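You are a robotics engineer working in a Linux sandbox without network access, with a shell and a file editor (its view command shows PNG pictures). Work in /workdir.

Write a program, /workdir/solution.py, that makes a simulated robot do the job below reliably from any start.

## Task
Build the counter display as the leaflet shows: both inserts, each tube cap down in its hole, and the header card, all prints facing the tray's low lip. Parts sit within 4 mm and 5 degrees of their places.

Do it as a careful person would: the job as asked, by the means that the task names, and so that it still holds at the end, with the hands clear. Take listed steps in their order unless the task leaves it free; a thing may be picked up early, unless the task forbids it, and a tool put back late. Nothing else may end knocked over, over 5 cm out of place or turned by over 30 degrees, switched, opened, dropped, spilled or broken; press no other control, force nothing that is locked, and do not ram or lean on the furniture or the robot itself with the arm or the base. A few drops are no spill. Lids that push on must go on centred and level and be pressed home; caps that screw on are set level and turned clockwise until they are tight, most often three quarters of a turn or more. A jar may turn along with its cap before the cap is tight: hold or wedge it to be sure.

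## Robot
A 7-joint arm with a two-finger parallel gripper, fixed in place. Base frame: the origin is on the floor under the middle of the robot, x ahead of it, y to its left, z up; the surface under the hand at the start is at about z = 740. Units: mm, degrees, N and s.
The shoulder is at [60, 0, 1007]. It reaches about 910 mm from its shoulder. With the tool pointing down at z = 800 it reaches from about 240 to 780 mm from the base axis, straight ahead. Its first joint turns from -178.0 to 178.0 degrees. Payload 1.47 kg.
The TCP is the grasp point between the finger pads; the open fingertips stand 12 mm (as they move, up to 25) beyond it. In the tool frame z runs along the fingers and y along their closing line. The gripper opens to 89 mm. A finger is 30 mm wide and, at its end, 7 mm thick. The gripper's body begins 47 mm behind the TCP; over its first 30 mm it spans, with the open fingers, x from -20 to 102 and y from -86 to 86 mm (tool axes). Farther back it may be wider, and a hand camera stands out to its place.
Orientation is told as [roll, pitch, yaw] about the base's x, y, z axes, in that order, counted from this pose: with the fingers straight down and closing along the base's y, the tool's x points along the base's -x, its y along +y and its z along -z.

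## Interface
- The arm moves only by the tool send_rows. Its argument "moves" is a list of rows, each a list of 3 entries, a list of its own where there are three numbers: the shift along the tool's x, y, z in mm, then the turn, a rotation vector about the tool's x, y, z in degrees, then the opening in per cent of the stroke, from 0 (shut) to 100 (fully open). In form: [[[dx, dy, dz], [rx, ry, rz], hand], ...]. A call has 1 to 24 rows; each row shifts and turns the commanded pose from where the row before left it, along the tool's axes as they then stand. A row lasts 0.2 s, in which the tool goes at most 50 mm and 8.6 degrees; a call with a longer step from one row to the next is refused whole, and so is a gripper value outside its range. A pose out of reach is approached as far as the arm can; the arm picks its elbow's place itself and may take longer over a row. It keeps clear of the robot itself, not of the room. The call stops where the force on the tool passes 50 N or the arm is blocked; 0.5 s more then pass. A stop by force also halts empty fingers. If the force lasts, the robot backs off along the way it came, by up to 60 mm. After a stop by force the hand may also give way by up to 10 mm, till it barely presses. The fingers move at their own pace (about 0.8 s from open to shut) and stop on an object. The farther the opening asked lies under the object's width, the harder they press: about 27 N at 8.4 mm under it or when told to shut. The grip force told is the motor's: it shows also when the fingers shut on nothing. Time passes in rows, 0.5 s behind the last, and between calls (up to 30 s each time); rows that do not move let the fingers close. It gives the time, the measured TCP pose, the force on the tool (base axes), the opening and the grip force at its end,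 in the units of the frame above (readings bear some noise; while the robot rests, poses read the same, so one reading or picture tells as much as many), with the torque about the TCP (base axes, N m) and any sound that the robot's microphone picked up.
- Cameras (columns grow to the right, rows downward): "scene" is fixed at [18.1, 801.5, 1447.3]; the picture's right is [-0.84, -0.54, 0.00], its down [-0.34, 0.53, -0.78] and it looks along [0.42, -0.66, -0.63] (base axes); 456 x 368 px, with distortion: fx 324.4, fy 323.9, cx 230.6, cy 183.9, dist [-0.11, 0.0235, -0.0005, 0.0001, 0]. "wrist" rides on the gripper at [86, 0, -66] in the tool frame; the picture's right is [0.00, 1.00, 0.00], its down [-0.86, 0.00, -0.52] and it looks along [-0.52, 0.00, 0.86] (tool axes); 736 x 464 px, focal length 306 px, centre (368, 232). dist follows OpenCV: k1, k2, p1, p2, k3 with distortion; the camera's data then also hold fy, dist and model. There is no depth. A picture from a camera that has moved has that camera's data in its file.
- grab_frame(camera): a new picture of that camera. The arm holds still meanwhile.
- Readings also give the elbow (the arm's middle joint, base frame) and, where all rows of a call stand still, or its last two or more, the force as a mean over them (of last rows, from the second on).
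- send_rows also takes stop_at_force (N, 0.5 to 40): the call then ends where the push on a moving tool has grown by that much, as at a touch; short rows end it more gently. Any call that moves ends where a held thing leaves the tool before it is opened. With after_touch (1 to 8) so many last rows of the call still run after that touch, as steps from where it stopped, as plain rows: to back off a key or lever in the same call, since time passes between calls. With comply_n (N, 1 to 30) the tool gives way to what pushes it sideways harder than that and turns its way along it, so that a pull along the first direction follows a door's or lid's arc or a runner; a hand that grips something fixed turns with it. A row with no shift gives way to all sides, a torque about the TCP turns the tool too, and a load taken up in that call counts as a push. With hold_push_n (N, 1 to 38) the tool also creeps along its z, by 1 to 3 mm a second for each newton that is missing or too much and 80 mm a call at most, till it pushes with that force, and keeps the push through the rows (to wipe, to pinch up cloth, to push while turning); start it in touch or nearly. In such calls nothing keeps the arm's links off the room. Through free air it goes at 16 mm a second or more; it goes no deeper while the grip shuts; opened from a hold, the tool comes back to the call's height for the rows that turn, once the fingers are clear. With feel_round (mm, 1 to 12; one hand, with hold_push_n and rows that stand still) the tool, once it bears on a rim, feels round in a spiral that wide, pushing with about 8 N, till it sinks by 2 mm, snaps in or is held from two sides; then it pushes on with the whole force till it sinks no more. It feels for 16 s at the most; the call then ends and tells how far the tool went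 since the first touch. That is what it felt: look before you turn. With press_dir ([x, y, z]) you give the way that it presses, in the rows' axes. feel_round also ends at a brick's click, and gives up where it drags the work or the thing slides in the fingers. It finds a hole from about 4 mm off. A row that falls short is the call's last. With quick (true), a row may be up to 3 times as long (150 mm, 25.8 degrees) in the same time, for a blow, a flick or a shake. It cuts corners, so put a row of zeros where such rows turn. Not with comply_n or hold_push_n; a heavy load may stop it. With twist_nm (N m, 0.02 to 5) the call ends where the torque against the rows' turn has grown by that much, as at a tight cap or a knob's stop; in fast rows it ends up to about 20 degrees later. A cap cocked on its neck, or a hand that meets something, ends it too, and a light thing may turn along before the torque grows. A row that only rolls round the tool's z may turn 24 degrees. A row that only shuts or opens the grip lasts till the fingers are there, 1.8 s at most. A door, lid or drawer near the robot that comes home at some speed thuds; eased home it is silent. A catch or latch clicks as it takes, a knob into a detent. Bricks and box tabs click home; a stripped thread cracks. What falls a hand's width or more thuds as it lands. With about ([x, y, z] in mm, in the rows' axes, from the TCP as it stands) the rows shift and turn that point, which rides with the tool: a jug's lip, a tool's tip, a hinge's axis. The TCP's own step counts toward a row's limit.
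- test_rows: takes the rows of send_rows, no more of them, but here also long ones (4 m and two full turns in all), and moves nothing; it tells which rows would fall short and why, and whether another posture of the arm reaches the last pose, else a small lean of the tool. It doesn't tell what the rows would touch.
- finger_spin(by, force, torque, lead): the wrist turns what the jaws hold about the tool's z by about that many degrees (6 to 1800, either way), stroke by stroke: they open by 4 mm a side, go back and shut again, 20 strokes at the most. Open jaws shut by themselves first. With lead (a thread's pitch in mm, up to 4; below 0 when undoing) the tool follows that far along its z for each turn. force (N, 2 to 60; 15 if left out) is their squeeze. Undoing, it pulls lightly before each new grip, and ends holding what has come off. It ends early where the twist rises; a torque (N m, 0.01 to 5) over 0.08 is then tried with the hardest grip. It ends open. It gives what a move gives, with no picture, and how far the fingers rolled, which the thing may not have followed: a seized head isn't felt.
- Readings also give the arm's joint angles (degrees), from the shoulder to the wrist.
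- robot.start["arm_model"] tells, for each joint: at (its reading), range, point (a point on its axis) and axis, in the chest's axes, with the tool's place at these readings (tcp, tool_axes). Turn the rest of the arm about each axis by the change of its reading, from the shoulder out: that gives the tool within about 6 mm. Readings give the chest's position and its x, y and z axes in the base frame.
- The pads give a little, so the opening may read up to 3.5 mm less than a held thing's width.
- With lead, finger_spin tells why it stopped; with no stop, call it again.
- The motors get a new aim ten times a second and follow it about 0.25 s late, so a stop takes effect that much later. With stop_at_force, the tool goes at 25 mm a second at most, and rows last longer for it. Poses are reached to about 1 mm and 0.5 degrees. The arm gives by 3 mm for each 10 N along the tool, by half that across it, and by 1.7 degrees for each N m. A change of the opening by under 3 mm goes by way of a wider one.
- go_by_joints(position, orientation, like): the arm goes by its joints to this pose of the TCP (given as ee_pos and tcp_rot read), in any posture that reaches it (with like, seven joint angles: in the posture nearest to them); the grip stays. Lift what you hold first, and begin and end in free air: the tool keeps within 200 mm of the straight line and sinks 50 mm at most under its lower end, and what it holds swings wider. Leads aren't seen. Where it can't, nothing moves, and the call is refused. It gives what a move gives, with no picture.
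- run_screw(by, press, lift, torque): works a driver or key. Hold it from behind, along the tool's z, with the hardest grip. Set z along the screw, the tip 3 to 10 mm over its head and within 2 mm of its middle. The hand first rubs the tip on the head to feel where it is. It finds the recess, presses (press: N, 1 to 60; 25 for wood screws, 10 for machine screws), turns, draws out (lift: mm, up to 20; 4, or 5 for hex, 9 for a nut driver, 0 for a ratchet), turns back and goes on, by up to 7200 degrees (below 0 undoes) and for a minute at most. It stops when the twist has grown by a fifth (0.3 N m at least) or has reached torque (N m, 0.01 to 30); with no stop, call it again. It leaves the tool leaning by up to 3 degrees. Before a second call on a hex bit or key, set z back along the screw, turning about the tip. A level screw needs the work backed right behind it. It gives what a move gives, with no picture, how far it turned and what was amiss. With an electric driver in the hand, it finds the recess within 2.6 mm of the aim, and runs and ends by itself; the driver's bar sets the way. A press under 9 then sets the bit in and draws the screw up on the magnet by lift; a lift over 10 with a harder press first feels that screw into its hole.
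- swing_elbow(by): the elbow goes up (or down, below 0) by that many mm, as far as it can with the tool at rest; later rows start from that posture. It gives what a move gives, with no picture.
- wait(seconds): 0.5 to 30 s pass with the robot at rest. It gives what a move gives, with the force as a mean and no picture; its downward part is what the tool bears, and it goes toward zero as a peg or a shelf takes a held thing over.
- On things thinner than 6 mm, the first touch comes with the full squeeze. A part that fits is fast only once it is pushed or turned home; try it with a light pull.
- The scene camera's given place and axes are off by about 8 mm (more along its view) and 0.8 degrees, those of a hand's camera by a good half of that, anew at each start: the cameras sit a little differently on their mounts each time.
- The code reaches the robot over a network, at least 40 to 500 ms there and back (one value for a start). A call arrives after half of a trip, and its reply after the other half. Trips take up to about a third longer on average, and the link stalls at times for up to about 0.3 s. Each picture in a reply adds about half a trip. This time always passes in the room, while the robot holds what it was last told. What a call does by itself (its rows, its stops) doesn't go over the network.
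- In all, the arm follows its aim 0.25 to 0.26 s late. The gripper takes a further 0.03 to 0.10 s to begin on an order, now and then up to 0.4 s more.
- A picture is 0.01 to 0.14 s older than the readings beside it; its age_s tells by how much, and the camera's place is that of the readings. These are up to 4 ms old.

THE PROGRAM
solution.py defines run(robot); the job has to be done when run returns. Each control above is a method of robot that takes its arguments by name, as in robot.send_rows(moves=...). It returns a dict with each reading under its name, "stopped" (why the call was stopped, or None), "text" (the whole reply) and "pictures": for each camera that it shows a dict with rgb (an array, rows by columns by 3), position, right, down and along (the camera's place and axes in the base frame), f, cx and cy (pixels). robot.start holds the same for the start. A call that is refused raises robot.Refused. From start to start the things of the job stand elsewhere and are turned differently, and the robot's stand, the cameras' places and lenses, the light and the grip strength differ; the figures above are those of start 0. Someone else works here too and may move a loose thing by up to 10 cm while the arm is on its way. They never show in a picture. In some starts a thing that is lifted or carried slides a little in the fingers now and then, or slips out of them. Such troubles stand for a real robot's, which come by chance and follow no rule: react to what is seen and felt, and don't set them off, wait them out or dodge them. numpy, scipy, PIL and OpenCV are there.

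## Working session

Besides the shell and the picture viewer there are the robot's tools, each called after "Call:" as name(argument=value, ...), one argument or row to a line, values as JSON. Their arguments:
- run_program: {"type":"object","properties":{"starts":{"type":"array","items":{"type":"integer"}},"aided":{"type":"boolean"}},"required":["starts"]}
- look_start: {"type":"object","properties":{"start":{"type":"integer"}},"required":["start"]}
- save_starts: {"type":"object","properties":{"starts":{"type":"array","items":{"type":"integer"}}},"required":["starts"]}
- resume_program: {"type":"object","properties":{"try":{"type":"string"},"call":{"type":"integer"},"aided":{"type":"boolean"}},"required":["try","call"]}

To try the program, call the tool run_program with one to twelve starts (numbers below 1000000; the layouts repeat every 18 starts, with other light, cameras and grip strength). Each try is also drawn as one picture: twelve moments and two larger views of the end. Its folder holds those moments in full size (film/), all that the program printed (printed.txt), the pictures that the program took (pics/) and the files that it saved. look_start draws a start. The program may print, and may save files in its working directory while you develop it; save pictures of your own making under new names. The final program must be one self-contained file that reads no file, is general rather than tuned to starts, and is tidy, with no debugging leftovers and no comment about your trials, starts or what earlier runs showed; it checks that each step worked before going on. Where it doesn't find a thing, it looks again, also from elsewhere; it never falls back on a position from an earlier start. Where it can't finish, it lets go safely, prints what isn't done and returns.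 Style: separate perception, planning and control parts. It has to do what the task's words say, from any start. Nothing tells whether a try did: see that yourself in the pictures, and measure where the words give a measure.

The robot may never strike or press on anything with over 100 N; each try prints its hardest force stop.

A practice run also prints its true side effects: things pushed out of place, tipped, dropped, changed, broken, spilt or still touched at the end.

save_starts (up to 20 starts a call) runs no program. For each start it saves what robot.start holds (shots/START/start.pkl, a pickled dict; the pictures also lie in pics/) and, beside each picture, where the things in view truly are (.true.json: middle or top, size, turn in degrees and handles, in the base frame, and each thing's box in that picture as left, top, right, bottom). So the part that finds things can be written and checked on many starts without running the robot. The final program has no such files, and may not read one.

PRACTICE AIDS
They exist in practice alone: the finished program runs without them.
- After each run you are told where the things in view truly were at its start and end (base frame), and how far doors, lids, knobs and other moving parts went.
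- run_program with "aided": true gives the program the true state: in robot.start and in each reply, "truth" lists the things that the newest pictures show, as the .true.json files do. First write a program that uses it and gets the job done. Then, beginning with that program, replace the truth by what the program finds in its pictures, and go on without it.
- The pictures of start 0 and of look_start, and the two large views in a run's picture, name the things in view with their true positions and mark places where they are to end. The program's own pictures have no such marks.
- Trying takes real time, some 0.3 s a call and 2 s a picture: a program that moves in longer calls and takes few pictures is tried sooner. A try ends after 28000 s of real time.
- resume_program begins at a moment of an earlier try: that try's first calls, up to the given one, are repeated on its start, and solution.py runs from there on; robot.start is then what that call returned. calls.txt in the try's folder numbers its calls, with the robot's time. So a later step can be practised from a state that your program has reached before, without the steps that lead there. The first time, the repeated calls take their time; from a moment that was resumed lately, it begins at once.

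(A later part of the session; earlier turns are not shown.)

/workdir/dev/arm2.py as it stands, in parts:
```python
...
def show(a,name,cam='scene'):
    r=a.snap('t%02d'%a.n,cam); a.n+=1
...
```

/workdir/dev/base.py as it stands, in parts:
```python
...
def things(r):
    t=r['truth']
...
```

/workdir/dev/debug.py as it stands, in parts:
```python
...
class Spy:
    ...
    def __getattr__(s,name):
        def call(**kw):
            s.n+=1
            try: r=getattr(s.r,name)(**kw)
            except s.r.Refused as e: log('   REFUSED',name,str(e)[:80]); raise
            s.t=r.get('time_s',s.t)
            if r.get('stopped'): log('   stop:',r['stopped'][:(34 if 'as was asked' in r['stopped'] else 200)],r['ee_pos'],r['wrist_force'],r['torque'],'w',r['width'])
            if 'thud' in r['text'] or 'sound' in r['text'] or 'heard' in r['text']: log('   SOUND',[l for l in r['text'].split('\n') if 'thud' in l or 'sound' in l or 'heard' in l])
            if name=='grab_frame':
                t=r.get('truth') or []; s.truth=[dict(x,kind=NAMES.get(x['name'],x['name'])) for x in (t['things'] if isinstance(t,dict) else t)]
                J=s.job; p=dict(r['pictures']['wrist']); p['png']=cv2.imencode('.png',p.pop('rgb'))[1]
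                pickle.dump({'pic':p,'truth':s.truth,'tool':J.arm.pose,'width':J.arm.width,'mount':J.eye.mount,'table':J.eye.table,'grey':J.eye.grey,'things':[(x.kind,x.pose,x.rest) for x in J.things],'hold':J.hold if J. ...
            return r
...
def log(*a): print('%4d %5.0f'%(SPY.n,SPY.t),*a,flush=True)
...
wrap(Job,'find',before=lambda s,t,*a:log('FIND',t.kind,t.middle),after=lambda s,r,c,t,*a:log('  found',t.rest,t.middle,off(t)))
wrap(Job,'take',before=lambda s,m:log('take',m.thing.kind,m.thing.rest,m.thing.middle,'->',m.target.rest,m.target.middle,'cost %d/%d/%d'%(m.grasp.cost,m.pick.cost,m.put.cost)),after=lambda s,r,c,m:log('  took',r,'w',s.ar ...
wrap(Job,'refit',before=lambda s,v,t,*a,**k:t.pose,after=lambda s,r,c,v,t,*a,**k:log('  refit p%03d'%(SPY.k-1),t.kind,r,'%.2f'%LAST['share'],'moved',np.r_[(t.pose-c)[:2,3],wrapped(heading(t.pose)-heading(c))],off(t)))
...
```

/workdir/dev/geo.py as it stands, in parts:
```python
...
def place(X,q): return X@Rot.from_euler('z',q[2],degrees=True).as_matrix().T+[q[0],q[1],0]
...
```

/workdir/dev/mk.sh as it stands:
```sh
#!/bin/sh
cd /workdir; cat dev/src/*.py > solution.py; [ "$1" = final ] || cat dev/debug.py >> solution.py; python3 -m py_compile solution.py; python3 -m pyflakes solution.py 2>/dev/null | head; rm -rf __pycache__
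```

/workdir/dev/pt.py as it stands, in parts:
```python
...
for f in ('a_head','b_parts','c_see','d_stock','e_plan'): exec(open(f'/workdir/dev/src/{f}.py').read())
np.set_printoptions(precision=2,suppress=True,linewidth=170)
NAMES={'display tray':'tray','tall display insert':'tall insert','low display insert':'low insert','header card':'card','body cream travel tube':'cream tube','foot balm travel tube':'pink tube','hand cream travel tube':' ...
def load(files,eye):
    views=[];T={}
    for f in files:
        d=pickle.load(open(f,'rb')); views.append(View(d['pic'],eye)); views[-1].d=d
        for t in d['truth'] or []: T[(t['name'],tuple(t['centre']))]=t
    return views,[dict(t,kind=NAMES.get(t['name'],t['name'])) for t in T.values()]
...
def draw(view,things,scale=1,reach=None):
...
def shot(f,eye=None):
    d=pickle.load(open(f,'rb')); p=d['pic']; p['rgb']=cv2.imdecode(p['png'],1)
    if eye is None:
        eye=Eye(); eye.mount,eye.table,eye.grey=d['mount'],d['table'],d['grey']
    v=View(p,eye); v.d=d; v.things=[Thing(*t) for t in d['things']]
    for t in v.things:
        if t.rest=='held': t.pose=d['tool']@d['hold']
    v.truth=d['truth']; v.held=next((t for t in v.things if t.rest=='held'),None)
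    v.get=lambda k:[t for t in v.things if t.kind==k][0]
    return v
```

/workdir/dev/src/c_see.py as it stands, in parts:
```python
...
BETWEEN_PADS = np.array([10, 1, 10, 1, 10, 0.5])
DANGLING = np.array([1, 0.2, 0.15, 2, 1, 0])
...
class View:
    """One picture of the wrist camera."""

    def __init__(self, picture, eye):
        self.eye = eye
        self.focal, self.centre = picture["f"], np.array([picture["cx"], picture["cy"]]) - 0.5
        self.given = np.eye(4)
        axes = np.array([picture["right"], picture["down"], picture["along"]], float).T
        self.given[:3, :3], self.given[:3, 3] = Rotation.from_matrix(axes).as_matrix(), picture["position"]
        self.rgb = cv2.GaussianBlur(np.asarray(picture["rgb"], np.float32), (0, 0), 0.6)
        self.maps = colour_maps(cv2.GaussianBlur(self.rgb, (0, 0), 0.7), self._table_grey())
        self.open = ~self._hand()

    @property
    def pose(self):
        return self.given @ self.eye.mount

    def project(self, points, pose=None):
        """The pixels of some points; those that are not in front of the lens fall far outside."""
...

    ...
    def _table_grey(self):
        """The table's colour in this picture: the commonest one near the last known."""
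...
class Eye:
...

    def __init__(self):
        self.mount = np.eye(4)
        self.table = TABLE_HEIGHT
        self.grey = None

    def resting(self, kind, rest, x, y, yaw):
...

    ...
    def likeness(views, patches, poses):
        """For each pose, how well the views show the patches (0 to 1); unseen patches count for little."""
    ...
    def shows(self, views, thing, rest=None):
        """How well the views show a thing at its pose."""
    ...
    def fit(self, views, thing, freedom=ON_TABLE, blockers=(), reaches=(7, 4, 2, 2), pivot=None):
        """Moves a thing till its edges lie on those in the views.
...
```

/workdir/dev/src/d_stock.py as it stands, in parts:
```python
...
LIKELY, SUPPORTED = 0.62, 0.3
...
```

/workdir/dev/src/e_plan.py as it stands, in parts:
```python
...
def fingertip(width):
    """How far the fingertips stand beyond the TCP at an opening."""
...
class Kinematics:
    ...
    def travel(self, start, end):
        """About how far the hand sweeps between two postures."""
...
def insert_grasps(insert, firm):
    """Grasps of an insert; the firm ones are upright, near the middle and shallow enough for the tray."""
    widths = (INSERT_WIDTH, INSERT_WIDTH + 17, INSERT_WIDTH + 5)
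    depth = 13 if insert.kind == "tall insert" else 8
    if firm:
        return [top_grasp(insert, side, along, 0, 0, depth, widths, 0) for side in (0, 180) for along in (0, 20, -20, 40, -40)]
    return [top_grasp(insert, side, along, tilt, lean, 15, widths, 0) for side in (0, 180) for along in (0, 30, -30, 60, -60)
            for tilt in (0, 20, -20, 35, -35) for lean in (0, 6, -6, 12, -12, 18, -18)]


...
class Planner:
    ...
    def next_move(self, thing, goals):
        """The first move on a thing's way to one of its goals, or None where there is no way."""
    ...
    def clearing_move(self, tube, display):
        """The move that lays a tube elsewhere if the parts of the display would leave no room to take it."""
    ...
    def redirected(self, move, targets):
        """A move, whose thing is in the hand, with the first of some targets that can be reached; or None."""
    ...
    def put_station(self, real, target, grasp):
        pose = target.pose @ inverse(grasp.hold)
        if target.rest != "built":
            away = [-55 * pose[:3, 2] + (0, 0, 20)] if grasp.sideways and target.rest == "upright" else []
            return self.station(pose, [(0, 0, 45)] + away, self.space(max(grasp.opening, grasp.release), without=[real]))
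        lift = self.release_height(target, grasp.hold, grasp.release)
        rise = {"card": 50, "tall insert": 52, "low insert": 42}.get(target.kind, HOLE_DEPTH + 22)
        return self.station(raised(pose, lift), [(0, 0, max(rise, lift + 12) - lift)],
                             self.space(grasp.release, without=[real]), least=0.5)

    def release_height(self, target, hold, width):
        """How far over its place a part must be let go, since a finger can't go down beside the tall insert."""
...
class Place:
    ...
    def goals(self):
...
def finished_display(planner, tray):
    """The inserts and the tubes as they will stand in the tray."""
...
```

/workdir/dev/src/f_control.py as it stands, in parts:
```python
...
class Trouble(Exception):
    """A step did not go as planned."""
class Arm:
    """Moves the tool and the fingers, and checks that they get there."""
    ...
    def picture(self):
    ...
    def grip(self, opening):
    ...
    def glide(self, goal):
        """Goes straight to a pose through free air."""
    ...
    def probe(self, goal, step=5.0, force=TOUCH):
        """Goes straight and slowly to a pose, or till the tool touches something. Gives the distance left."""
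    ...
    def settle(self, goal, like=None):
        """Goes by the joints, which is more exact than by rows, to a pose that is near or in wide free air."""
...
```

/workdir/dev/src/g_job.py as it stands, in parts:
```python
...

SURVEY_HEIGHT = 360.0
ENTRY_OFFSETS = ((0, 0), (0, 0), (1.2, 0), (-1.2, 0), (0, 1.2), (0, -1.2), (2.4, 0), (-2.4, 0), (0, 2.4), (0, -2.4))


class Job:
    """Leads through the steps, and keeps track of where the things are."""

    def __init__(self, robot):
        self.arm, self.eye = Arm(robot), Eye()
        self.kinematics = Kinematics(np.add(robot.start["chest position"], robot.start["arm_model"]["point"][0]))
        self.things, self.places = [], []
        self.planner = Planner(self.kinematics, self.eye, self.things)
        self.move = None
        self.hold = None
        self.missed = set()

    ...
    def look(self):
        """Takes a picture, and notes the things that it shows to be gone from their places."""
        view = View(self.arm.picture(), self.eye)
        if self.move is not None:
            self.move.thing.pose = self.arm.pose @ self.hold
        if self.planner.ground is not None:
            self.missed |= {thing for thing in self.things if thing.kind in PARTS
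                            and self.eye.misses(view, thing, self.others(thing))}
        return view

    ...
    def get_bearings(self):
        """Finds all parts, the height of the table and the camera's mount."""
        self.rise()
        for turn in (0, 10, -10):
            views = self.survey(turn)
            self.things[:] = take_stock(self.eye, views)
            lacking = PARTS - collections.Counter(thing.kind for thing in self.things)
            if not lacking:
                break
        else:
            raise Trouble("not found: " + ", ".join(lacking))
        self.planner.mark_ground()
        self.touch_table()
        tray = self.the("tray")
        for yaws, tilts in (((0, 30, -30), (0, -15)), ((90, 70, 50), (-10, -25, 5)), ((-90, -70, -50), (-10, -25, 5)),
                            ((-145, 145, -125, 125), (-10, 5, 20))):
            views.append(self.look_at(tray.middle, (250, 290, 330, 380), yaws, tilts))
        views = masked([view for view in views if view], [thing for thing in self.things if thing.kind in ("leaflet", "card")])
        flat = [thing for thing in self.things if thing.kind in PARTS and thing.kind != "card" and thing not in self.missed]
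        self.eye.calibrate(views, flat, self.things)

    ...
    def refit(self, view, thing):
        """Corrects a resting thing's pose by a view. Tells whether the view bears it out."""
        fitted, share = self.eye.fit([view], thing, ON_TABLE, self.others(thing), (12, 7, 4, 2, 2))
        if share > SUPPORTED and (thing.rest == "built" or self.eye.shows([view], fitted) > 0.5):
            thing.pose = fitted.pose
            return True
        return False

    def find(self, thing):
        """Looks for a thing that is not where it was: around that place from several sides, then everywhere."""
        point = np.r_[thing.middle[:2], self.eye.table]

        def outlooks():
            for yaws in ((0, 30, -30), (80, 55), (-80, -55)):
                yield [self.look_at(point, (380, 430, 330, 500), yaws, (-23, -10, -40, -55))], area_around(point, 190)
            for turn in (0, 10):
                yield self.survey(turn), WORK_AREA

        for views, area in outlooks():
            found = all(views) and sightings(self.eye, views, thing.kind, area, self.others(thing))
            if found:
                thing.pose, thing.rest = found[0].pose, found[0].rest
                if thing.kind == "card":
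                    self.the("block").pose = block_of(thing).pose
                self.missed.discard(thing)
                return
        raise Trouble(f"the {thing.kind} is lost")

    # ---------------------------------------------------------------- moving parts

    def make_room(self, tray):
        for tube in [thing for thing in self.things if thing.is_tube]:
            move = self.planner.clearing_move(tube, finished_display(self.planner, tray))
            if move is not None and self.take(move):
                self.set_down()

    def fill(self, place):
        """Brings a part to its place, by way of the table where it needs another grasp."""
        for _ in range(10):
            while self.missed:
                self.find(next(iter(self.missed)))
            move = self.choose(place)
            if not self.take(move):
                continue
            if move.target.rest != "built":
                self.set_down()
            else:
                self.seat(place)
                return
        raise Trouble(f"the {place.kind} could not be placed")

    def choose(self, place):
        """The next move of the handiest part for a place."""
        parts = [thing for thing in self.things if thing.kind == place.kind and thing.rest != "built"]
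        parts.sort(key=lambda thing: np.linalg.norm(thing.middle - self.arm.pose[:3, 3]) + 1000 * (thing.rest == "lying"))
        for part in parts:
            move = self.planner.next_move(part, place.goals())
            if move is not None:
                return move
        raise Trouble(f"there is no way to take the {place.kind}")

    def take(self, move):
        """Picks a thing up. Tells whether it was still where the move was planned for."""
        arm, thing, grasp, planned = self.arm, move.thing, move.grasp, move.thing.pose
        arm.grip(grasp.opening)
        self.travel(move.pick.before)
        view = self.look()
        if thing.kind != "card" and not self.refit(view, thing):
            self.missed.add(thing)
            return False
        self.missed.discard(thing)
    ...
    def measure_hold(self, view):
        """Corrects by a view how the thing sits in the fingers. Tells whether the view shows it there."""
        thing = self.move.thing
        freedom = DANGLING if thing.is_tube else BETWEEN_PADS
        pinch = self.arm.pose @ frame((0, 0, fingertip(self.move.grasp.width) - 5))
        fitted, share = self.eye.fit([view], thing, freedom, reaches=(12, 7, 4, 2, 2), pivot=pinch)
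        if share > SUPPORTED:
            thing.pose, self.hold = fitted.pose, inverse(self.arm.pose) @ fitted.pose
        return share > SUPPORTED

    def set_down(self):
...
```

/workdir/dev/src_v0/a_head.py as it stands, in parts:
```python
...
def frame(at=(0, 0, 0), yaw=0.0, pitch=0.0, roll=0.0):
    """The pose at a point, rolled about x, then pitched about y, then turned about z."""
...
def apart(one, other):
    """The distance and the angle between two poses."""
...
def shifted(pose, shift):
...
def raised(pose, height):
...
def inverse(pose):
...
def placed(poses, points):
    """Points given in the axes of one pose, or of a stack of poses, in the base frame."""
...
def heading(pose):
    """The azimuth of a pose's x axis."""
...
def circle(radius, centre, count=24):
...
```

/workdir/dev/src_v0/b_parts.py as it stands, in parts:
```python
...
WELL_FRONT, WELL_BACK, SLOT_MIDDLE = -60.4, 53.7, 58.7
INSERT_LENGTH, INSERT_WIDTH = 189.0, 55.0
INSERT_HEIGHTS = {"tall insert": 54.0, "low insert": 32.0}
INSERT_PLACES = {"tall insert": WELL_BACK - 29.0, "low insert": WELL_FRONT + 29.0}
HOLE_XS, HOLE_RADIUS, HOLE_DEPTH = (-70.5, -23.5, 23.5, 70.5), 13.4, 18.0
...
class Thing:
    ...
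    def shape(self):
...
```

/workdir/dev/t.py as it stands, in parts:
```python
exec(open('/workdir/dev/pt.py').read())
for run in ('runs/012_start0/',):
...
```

```bash
cd /workdir; python3 - <<'EOF'
p='/workdir/dev/src/c_see.py'; s=open(p).read()
s=s.replace('''    """One picture of the wrist camera."""

    def __init__(self, picture, eye):
        self.eye = eye
        self.focal, self.centre = picture["f"], np.array([picture["cx"], picture["cy"]]) - 0.5
        self.given = np.eye(4)
        axes = np.array([picture["right"], picture["down"], picture["along"]], float).T
        self.given[:3, :3], self.given[:3, 3] = Rotation.from_matrix(axes).as_matrix(), picture["position"]
''','''    """One picture of the wrist camera, taken at a pose of the tool."""

    def __init__(self, picture, tool, eye):
        self.eye, self.given = eye, tool @ eye.given
        self.focal, self.centre = picture["f"], np.array([picture["cx"], picture["cy"]]) - 0.5
''')
s=s.replace('''    def __init__(self):
        self.mount = np.eye(4)
''','''    def __init__(self, picture, tool):
        camera = frame(picture["position"])
        camera[:3, :3] = Rotation.from_matrix(np.transpose([picture["right"], picture["down"], picture["along"]])).as_matrix()
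        self.given, self.mount = inverse(tool) @ camera, np.eye(4)
''')
open(p,'w').write(s)

p='/workdir/dev/src/e_plan.py'; s=open(p).read()
s=s.replace("widths = (INSERT_WIDTH, INSERT_WIDTH + 17, INSERT_WIDTH + 5)","widths = (INSERT_WIDTH, INSERT_WIDTH + 17, INSERT_WIDTH + 13)")
s=s.replace('''{"card": 50, "tall insert": 52, "low insert": 42}''','''{"card": 66, "tall insert": 52, "low insert": 66}''')
s=s.replace('''INSERT_PLACES = {"tall insert": WELL_BACK - 29.0, "low insert": WELL_FRONT + 29.0}''','')
open(p,'w').write(s)
p='/workdir/dev/src/b_parts.py'; s=open(p).read()
s=s.replace('''{"tall insert": WELL_BACK - 29.0, "low insert": WELL_FRONT + 29.0}''','''{"tall insert": WELL_BACK - 28.4, "low insert": WELL_FRONT + 29.2}''')
open(p,'w').write(s)

p='/workdir/dev/src/g_job.py'; s=open(p).read()
s=s.replace('''        self.arm, self.eye = Arm(robot), Eye()
''','''        self.arm = Arm(robot)
        self.eye = Eye(robot.start["pictures"]["wrist"], self.arm.pose)
''')
s=s.replace("View(self.arm.picture(), self.eye)","View(self.arm.picture(), self.arm.pose, self.eye)")
s=s.replace('''        if share > SUPPORTED and (thing.rest == "built" or self.eye.shows([view], fitted) > 0.5):
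            thing.pose = fitted.pose
            return True
        return False
''','''        if share > SUPPORTED:
            thing.pose = fitted.pose
        return share > SUPPORTED
''')
i=s.index('    def make_room')
s=s[:i]+'''    def make_room(self, tray):
        """Lays tubes aside that could not be taken any more once the display has grown."""
        for tube in [thing for thing in self.things if thing.is_tube]:
            try:
                self.find_missed()
                move = self.planner.clearing_move(tube, finished_display(self.planner, tray))
                if move is not None:
                    self.take(move)
                    self.set_down()
            except Trouble:
                self.recover()
                if self.move is not None:
                    self.set_down()

    def fill(self, place):
        """Brings a part to its place, by way of the table where it needs another grasp."""
        for _ in range(ATTEMPTS):
            try:
                if self.move is None:
                    self.find_missed()
                    self.take(self.choose(place))
                if self.move.target.rest == "built":
                    self.seat(place)
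                    return
                self.set_down()
            except Trouble:
                self.recover(place)
        raise Unfinished(f"the {place.kind} could not be placed")

    def recover(self, place=None):
        """Backs out after trouble. A thing that is still in the hand gets a new target."""
        arm, move = self.arm, self.move
        if move is not None and not self.holds():
            thing, self.move = move.thing, None
            rest = next(iter(thing.shape.rests))
            thing.pose, thing.rest = self.eye.resting(thing.kind, rest, *arm.pose[:2, 3], heading(thing.pose)).pose, rest
            self.missed.add(thing)
        if arm.pose[2, 3] < self.eye.table + 200:
            arm.probe(raised(arm.pose, 50))
        if self.move is not None:
            self.find_missed()
            built = move.target.rest == "built" and self.planner.redirected(move, place.goals())
            lying = move.target.rest == "lying"
            spots = self.planner.spots(move.thing, move.target, move.thing.is_tube and not lying)
            self.move = built or self.planner.redirected(move, spots) or move

    def holds(self):
        """Whether the thing is still between the fingers."""
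        self.arm.rest()
        return self.arm.width > max(self.arm.opening, 0) + 1

    def choose(self, place):
        """The next move of the handiest part for a place."""
        parts = [thing for thing in self.things if thing.kind == place.kind and thing.rest != "built"]
        parts.sort(key=lambda thing: np.linalg.norm(thing.middle - self.arm.pose[:3, 3]) + 1000 * (thing.rest == "lying"))
        for part in parts:
            move = self.planner.next_move(part, place.goals())
            if move is not None:
                return move
        raise Unfinished(f"there is no way to take the {place.kind}")

    def take(self, move):
        """Picks a thing up, after a last look at it."""
        arm, thing, grasp, planned = self.arm, move.thing, move.grasp, move.thing.pose
        arm.grip(grasp.opening)
        self.travel(move.pick.before)
        view = self.look()
        if thing.kind != "card" and not (self.refit(view, thing) and self.eye.shows([view], thing) > 0.5):
            self.missed.add(thing)
            raise Trouble(f"the {thing.kind} is not where it was")
        self.missed.discard(thing)
        pose = thing.pose @ inverse(planned) @ grasp.pose
        if apart(pose, grasp.pose)[0] > 8:
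            raise Trouble(f"the {thing.kind} has shifted")
        arm.settle(shifted(pose, 0.7 * move.pick.way))
        if arm.probe(raised(pose, 3)) > 2:
            self.missed.add(thing)
            raise Trouble("the fingers met something")
        arm.settle(pose)
        arm.grip(grasp.width - 10)
        self.move, self.hold, thing.rest = move, grasp.hold, "held"
        arm.glide(shifted(pose, move.pick.way))

    def measure_hold(self, view):
        """Corrects by a view how the thing sits in the fingers. Tells whether the view shows it there."""
        thing = self.move.thing
        freedom = DANGLING if thing.is_tube else BETWEEN_PADS
        pinch = self.arm.pose @ frame((0, 0, fingertip(self.move.grasp.width) - 5))
        fitted, share = self.eye.fit([view], thing, freedom, reaches=(12, 7, 4, 2, 2), pivot=pinch)
        if share > SUPPORTED:
            thing.pose, self.hold = fitted.pose, inverse(self.arm.pose) @ fitted.pose
        return share > SUPPORTED

    def set_down(self):
        arm, move = self.arm, self.move
        self.travel(move.put.before)
        self.look()
        pose = move.target.pose @ inverse(self.hold)
        arm.probe(raised(pose, 8))
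        if not 1 < arm.probe(raised(pose, -8), step=2.5, force=3) < 16:
            raise Trouble("the table was not where it was expected")
        self.let_go(move.target, move.put.way)

    def let_go(self, target, way):
        thing = self.move.thing
        self.arm.grip(self.move.grasp.release)
        thing.pose, thing.rest, self.move = target.pose, target.rest, None
        self.arm.glide(shifted(self.arm.aim, way))

    def seat(self, place):
        """Lowers the held part into its place, and tries again beside it where it meets the rim."""
        arm, move = self.arm, self.move
        self.travel(move.put.before)
        for across in ENTRY_OFFSETS:
            view = self.look()
            if place.kind != "card":
                self.measure_hold(view)
            if not self.refit(view, place.base):
                self.missed.add(place.base)
                raise Trouble(f"the {place.base.kind} is not where it was")
            target = min((goal for _, goal in place.goals()), key=lambda goal: apart(goal.pose, move.target.pose)[1])
            pose = target.pose @ inverse(self.hold)
            if self.enter(place, shifted(pose, place.pose[:3, :2] @ across)):
                self.let_go(place.goals()[0][1], move.put.way)
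                place.part, place.base.rest = move.thing, "built"
                self.refit(self.look(), place.part if place.kind in INSERT_HEIGHTS else place.base)
                return
            arm.glide(shifted(move.put.pose, move.put.way))
        raise Trouble(f"the {place.kind} does not go in")

    def enter(self, place, pose):
        """Leads the tool down to a pose at which the held part sits in its place. Tells whether it got there.

        An insert goes down a little ahead of its place, clear of what stands behind it.
        """
        arm, back = self.arm, place.pose[:3, 1] * (place.kind in INSERT_HEIGHTS)
        drop = self.planner.release_height(self.move.target, self.hold, self.move.grasp.release)
        entry = raised(shifted(pose, -4 * back), drop or place.depth + 2)
        arm.settle(raised(entry, max(6, arm.pose[2, 3] - entry[2, 3])))
        if arm.probe(entry):
            return False
        if drop:
            arm.settle(raised(shifted(pose, 1.5 * back), drop))
            arm.settle(raised(pose, drop))
            return True
        arm.settle(entry)
        free = arm.rest()
        arm.settle(raised(entry, -4.5))
        if arm.rest() - free > 3:
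            return False
        if back.any():
            if arm.probe(raised(shifted(pose, -4 * back), 4)) > 4:
                return False
            arm.settle(raised(pose, 4))
        return arm.probe(raised(pose, -6), step=3, force=3) < 12


def run(robot):
    Job(robot).run()
'''
s=s.replace('''    # ---------------------------------------------------------------- moving parts
''','''    def find_missed(self):
        while self.missed:
            self.find(min(self.missed, key=self.things.index))

    # ---------------------------------------------------------------- moving parts
''')
s=s.replace('''raise Trouble(f"the {thing.kind} is lost")''','''raise Unfinished(f"the {thing.kind} is lost")''').replace('''raise Trouble("not found: "''','''raise Unfinished("not found: "''')
s=s.replace('''SURVEY_HEIGHT = 360.0
''','''SURVEY_HEIGHT, ATTEMPTS = 360.0, 12
''').replace('''class Job:''','''class Unfinished(Exception):
    """The job can't go on."""


class Job:''')
open(p,'w').write(s)

p='/workdir/dev/pt.py'; s=open(p).read()
s=s.replace("np.set_printoptions","""_Eye=Eye
NOM=np.array([[0,-np.cos(np.radians(31)),-np.sin(np.radians(31)),86],[1,0,0,0],[0,-np.sin(np.radians(31)),np.cos(np.radians(31)),-66],[0,0,0,1.]])
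def Eye():
    return _Eye(dict(position=NOM[:3,3],right=NOM[:3,0],down=NOM[:3,1],along=NOM[:3,2]),np.eye(4))
def toolof(d): r=d['rot']; return frame(d['ee'],r[2],r[1],r[0])@np.diag([-1.,1,-1,1])
np.set_printoptions""",1)
s=s.replace("View(d['pic'],eye)","View(d['pic'],toolof(d),eye)").replace("v=View(p,eye)","v=View(p,d['tool'],eye)").replace("d['mount'],d['table'],d['grey']","d['mount'],d['table'],d['grey']; eye.given=d.get('given',NOM)")
open(p,'w').write(s)
p='/workdir/dev/debug.py'; s=open(p).read()
s=s.replace("'mount':J.eye.mount,","'mount':J.eye.mount,'given':J.eye.given,").replace("log('  took',r,'w'","log('  took w'")
open(p,'w').write(s)
EOF
dev/mk.sh
```

```text
(no output)
```

Call:
run_program(
  starts=[0],
  aided=true,
)

```text
start 0: the program ran to its end; ended at 394 s after 273 calls; force stops 0; side effects: none; picture: runs/014_start0/film.png
truly, at the start (base frame, mm): display tray middle [526.0, 145.0, 759.0], turned 89.0 degrees; tall display insert middle [532.0, 418.0, 767.0], turned 97.0 degrees; low display insert middle [425.0, 373.0, 756.0], turned -92.0 degrees; header card middle [622.0, -160.0, 848.0], turned -130.0 degrees; body cream travel tube middle [368.0, 531.0, 748.0], turned -82.0 degrees; body cream travel tube middle [312.0, -141.0, 748.0], turned -85.0 degrees; foot balm travel tube middle [309.0, 340.0, 748.0], turned -90.0 degrees; foot balm travel tube middle [406.0, -322.0, 748.0], turned -64.0 degrees; foot balm travel tube middle [370.0, -8.0, 748.0], turned -85.0 degrees; hand cream travel tube middle [321.0, 442.0, 748.0], turned -92.0 degrees; hand cream travel tube middle [323.0, -220.0, 748.0], turned -78.0 degrees; hand cream travel tube middle [288.0, 200.0, 748.0], turned -103.0 degrees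; slotted block middle [624.0, -162.0, 757.0], turned -130.0 degrees
truly, at the end (base frame, mm): display tray middle [526.0, 145.0, 759.0], turned 89.0 degrees; tall display insert middle [500.0, 145.0, 771.0], turned 89.0 degrees; low display insert middle [557.0, 144.0, 760.0], turned -90.0 degrees; header card middle [622.0, -160.0, 848.0], turned -130.0 degrees; body cream travel tube middle [368.0, 531.0, 748.0], turned -82.0 degrees; body cream travel tube middle [499.0, 75.0, 830.0], turned 89.0 degrees; foot balm travel tube middle [309.0, 340.0, 748.0], turned -90.0 degrees; foot balm travel tube middle [406.0, -322.0, 748.0], turned -64.0 degrees; foot balm travel tube middle [370.0, -8.0, 748.0], turned -85.0 degrees; hand cream travel tube middle [321.0, 442.0, 748.0], turned -92.0 degrees; hand cream travel tube middle [323.0, -220.0, 748.0], turned -78.0 degrees; hand cream travel tube middle [288.0, 200.0, 748.0], turned -103.0 degrees; display leaflet middle [749.0, 293.0, 873.0], turned -81.0 degrees
calls 273 pics 51 sim 394 real 228 cpu 24 File "solution.py", line 1342, in run
    self.fill(place)
    ~~~~~~~~~^^^^^^^
  File "solution.py", line 1668, in g
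    r=f(self,*a,**k)
  File "solution.py", line 1501, in fill
    raise Unfinished(f"the {place.kind} could not be placed")
<run_path>.Unfinished: the cream tube could not be placed
```

```bash
cd /workdir; cut -c1-200 runs/014_start0/log.txt | grep -v '^  File\|^    [a-z~]' | head -62
```

```text
  22    26 calibrated [-2.5, -4.26, -11.1, -0.3, -0.32, 0.46] 0.75 table 740.0
  27    46    stop: stopped in row 6: the force on the [511.1, -72.5, 764.1] [0.1, -0.3, 0.4] [-0.06, -0.01, -0.02] w 40.1
  45    72 calibrated [-2.58, -2.14, -11.69, -0.05, -0.27, 0.49] 0.81 table 740.3
  45    72 === FILL tall insert [ 0.  25.3  4. ]
  45    72 take tall insert upright [531.8 417.8 767.3] -> built [501.6 144.9 771.3] cost 0/0/15
  50    80   refit p011 tall insert True 0.98 moved [0.2 0.1 0. ] err [ 0.  -0.1  0.3 -0.1] tilt 0
  55    86   took w 54.9
  59    90   hold p012 True 0.79 [ 0.3  0.  -0.3 -0.   0.2 -0.1] err [ 0.3  0.2  0.2 -0.2] tilt 0 w 54.9
  59    90   refit p012 tray True 0.97 moved [-0.2 -0.3 -0. ] err [ 0.7 -0.9  0.3 -0.2] tilt 0
  68   101    stop: stopped in row 3: the force on the [501.7, 145.1, 807.3] [-0.2, 1.2, 0.1] [0.02, 0.01, 0.01] w 54.9
  68   101   enter True at [ 0.  -0.3  0.1] [-0.2, 1.2, 0.1] [0.02, 0.01, 0.01]
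  72   104   refit p013 tall insert True 0.98 moved [ 0.3 -0.5  0.2] err [-0.3 -0.8  0.3 -0.1] tilt 0
  72   104 === FILL low insert [  0.  -31.2   4. ]
  72   104 take low insert upright [424.7 372.7 756.3] -> built [557.9 143.4 760.3] cost 0/0/9
  77   110   refit p014 low insert True 0.98 moved [ 0.3 -0.   0. ] err [-0.  -0.3  0.3  0.3] tilt 0
  82   116   took w 54.8
  86   121   hold p015 True 0.87 [-0.1  0.1 -0.4  0.2  0.2 -0. ] err [-0.1  0.5  0.1 -0.1] tilt 0 w 54.8
  86   121   refit p015 tray True 1.00 moved [-0.5  0.4  0.1] err [ 0.2 -0.5  0.3 -0.2] tilt 0
  90   126   enter True at [-0.3  0.3 29.4] [0.1, -0.5, 1.4] [0.02, 0.03, 0.0]
  94   129   refit p016 low insert True 0.97 moved [-0.3  0.1  0.8] err [ 0.2 -0.   0.3 -0.4] tilt 0
  94   129 === FILL cream tube [-70.5   0.   36. ]
  94   129 take cream tube lying [ 311.9 -141.1  748.3] -> upright [ 461.2 -147.9  790.3] cost 12/0/65
  99   137   refit p017 cream tube True 0.51 moved [ 0.3 -0.7  0.5] err [ 0.2 -0.3  0.3  0.2] tilt 98
  99   137   TROUBLE the cream tube is not where it was
 100   140 FIND cream tube [ 312.2 -141.3  748.3]
 102   143    REFUSED go_by_joints it found no way there; nothing moved
 105   145   found lying [ 312.2 -140.9  748.3] err [ 0.2  0.1  0.3 -0.7] tilt 98
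 105   145 take cream tube lying [ 312.2 -140.9  748.3] -> upright [ 461.2 -147.9  790.3] cost 12/0/65
 109   150   refit p019 cream tube True 0.63 moved [-0.2  0.2  0. ] err [ 0.1  0.3  0.3 -0.7] tilt 98
 109   150   TROUBLE the cream tube is not where it was
 110   153 FIND cream tube [ 312.1 -140.7  748.3]
 112   156    REFUSED go_by_joints it found no way there; nothing moved
 115   158   found lying [ 311.9 -140.8  748.3] err [-0.1  0.2  0.3 -0.7] tilt 98
 115   158 take cream tube lying [ 311.9 -140.8  748.3] -> upright [ 461.2 -147.9  790.3] cost 12/0/65
 119   163   refit p021 cream tube True 0.65 moved [ 0.4 -3.   1.9] err [ 0.2 -1.2  0.3  1.1] tilt 98
 119   163   TROUBLE the cream tube is not where it was
 120   166 FIND cream tube [ 312.2 -142.2  748.3]
 122   169    REFUSED go_by_joints it found no way there; nothing moved
 125   171   found lying [ 311.9 -141.   748.3] err [-0.1  0.   0.3 -0.8] tilt 98
 125   171 take cream tube lying [ 311.9 -141.   748.3] -> upright [ 461.2 -147.9  790.3] cost 12/0/65
 129   176   refit p023 cream tube True 0.62 moved [0.3 0.3 0.1] err [ 0.2  0.4  0.3 -0.6] tilt 98
 134   183   took w 31.6
 141   196    stop: stopped in row 6: the force on the [461.3, -172.0, 796.4] [0.7, 0.2, 0.5] [0.01, 0.02, -0.01] w 31.6
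 143   198 take cream tube upright [ 461.2 -147.9  790.3] -> built [500.4  73.7 830.3] cost 0/0/10
 148   207   refit p025 cream tube True 0.43 moved [ 2.8 -0.  -4.4] err [ 2.   0.1  0.3 -4.4] tilt 0
 153   213   took w 6.0
 157   219   hold p026 True 0.44 [-3.5  0.3  0.   0.2  1.6  0. ] err [-0.2 -0.2  0.4 -0.1] tilt 0 w 6.0
 157   219   refit p026 tall insert True 0.99 moved [-1.8  1.1  0.1] err [-0.   0.3  0.3  0. ] tilt 0
 164   228    stop: stopped in row 8: the force on the [499.0, 74.7, 889.4] [-0.3, 0.2, 0.3] [0.01, -0.02, 0.03] w 6.0
 164   228   enter True at [-0.5  0.3  0.5] [-0.3, 0.2, 0.3] [0.01, -0.02, 0.03]
 168   231   refit p027 tall insert True 0.99 moved [ 0.2  0.  -0. ] err [ 0.2  0.4  0.3 -0. ] tilt 0
 168   231 === FILL cream tube [-23.5   0.   36. ]
 168   231 take cream tube lying [367.3 529.8 748.3] -> upright [486.2 427.1 790.3] cost 2/0/57
 173   238   refit p028 cream tube True 0.67 moved [0.2 0.  0.5] err [-0.5 -0.8  0.3  0.8] tilt 98
 173   238   TROUBLE the cream tube is not where it was
 174   241 FIND cream tube [367.5 530.2 748.3]
 178   246   found lying [367.5 530.1 748.3] err [-0.5 -0.9  0.3  0.7] tilt 98
 178   246 take cream tube lying [367.5 530.1 748.3] -> upright [486.2 427.1 790.3] cost 2/0/57
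 182   252   refit p030 cream tube True 0.66 moved [ 0.2 -0.4  0.1] err [-0.4 -1.2  0.3  0.8] tilt 98
 182   252   TROUBLE the cream tube is not where it was
 183   255 FIND cream tube [367.6 529.8 748.3]
 187   260   found lying [367.4 530.8 748.3] err [-0.6 -0.2  0.3 -0.7] tilt 98
```

```bash
cd /workdir; cat > dev/show.py <<'EOF'
exec(open('/workdir/dev/pt.py').read())
# usage: show.py run scale cols w h  pNNN:kind ...
run=glob.glob('/workdir/runs/%s*'%sys.argv[1])[0]; sc=float(sys.argv[2]); cols=int(sys.argv[3]); w,h=int(sys.argv[4]),int(sys.argv[5]); ims=[]
for a in sys.argv[6:]:
    k,kind=(a.split(':')+[''])[:2]; v=shot(run+'/p%03d.pkl'%int(k))
    c=[t for t in v.things if t.kind.startswith(kind)] if kind!='held' else [v.held]
    th=min(c,key=lambda t:np.linalg.norm(t.middle-v.d['tool'][:3,3]))
    im=draw(v,[th] if kind else [],sc,3); u=v.project(th.middle) if kind else v.centre
    x0=int(np.clip(u[0]-w/2,0,736-w)*sc); y0=int(np.clip(u[1]-h/2,0,464-h)*sc)
    im=im[y0:y0+int(h*sc),x0:x0+int(w*sc)].copy(); cv2.putText(im,a,(4,16),0,0.55,(0,255,255),1); ims.append(im)
while len(ims)%cols: ims.append(ims[0]*0)
cv2.imwrite('/workdir/view/a.png',np.vstack([np.hstack(ims[i:i+cols]) for i in range(0,len(ims),cols)]))
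EOF
python3 dev/show.py 014 3 3 170 200 17:cream 28:cream 24:held 25:cream 26:held 27:cream
cat > dev/t.py <<'EOF'
exec(open('/workdir/dev/pt.py').read())
for k in (17,19,23,28,30):
    v=shot('runs/014_start0/p%03d.pkl'%k); th=min([t for t in v.things if t.is_tube],key=lambda t:np.linalg.norm(t.middle-v.d['tool'][:3,3]))
    print(k,[round(v.eye.likeness([v],[p],th.pose[None])[0],2) for p in th.shape.rests['lying'][1]],v.eye.grey,v._table_grey())
EOF
python3 dev/t.py
```

```text
17 [np.float64(0.3), np.float64(0.79), np.float64(0.38), np.float64(0.98), np.float64(0.49)] [115.12 124.55 128.87] [115.12 124.55 128.87]
19 [np.float64(0.24), np.float64(0.77), np.float64(0.18), np.float64(0.98), np.float64(0.49)] [115.12 124.55 128.87] [115.12 124.55 128.87]
23 [np.float64(0.33), np.float64(0.73), np.float64(0.23), np.float64(0.98), np.float64(0.49)] [115.12 124.55 128.87] [115.12 124.55 128.87]
28 [np.float64(0.12), np.float64(0.54), np.float64(0.36), np.float64(0.98), np.float64(0.49)] [115.12 124.55 128.87] [104.89 113.89 117.98]
30 [np.float64(0.17), np.float64(0.58), np.float64(0.42), np.float64(0.98), np.float64(0.49)] [115.12 124.55 128.87] [100.46 109.15 112.87]
```

View /workdir/view/a.png

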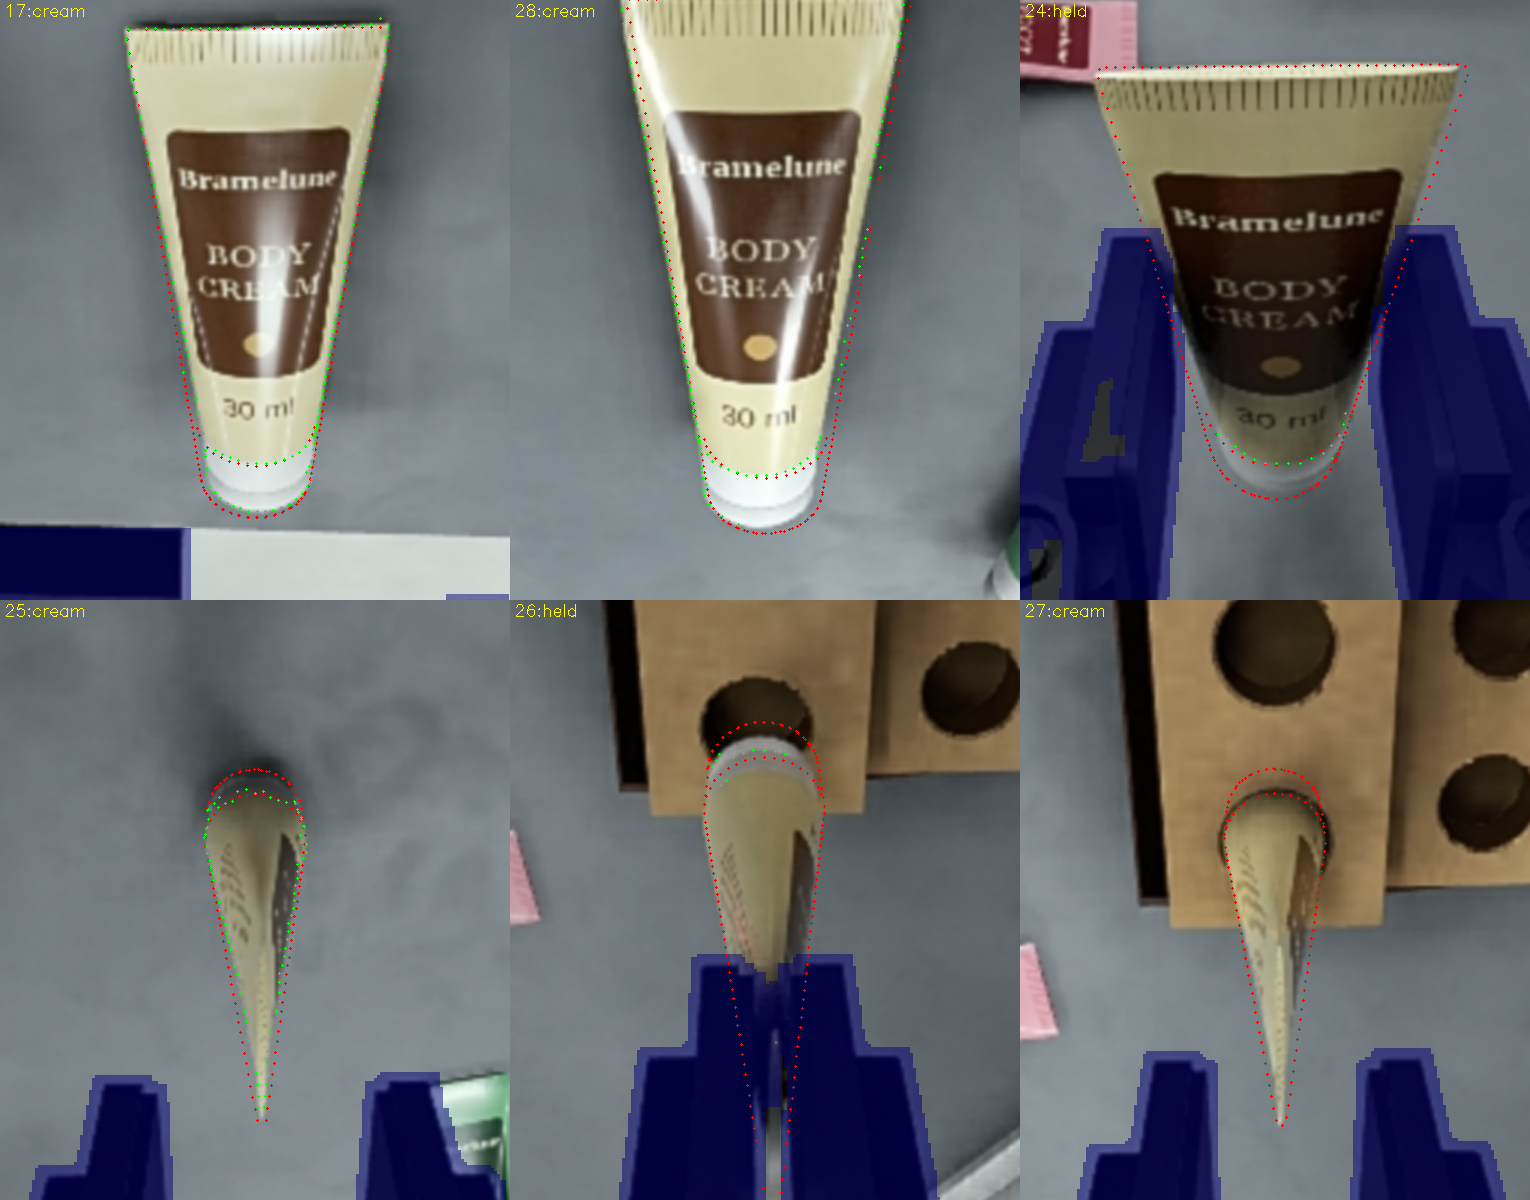

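```bash
cd /workdir; cat > dev/t.py <<'EOF'
exec(open('/workdir/dev/pt.py').read())
ims=[]
def crop(v,th,sc=6,w=62,h=140,rings=True):
    u=v.project(th.middle); x0,y0=int(u[0]-w/2),int(u[1]-h/2)+8
    im=cv2.resize(np.clip(v.d['pic']['rgb'][y0:y0+h,x0:x0+w]*1.35,0,255).astype(np.uint8)[:,:,::-1],None,fx=sc,fy=sc,interpolation=cv2.INTER_CUBIC)
    if rings:
      for z in (0,17.5,35,55,75,93,100):
        s=np.clip((z-17.5)/(82.5),0,1); P=circle(1,(0,0,0),28)*(12.5+6.5*s,12.5-11.7*s,0)+(0,0,z)
        for p in v.project(placed(th.pose,P)): cv2.circle(im,tuple(((p-(x0,y0)+.5)*sc).astype(int)),1,(0,0,255),-1)
    return im
v=shot('runs/014_start0/p025.pkl'); th=[t for t in v.things if t.is_tube and t.rest=='upright'][0]; th.pose=shifted(th.pose,(0.3,0,-0.3))
ims+=[crop(v,th),crop(v,th,rings=False)]
v=shot('runs/014_start0/p026.pkl'); th=v.held; th.pose=shifted(th.pose,th.pose[:3,0]*-2.6)
ims+=[crop(v,th),crop(v,th,rings=False)]
cv2.imwrite('view/a.png',np.hstack(ims))
print([t for t in v.truth if 'tube' in t['name']][0])
EOF
python3 dev/t.py
```

```text
{'name': 'body cream travel tube', 'centre': [368.0, 531.0, 748.0], 'size': [38.0, 25.0, 100.0], 'yaw': -82.0, 'tilt': 98, 'foot_top_z': [729.0, 767.0], 'kind': 'cream tube'}
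```

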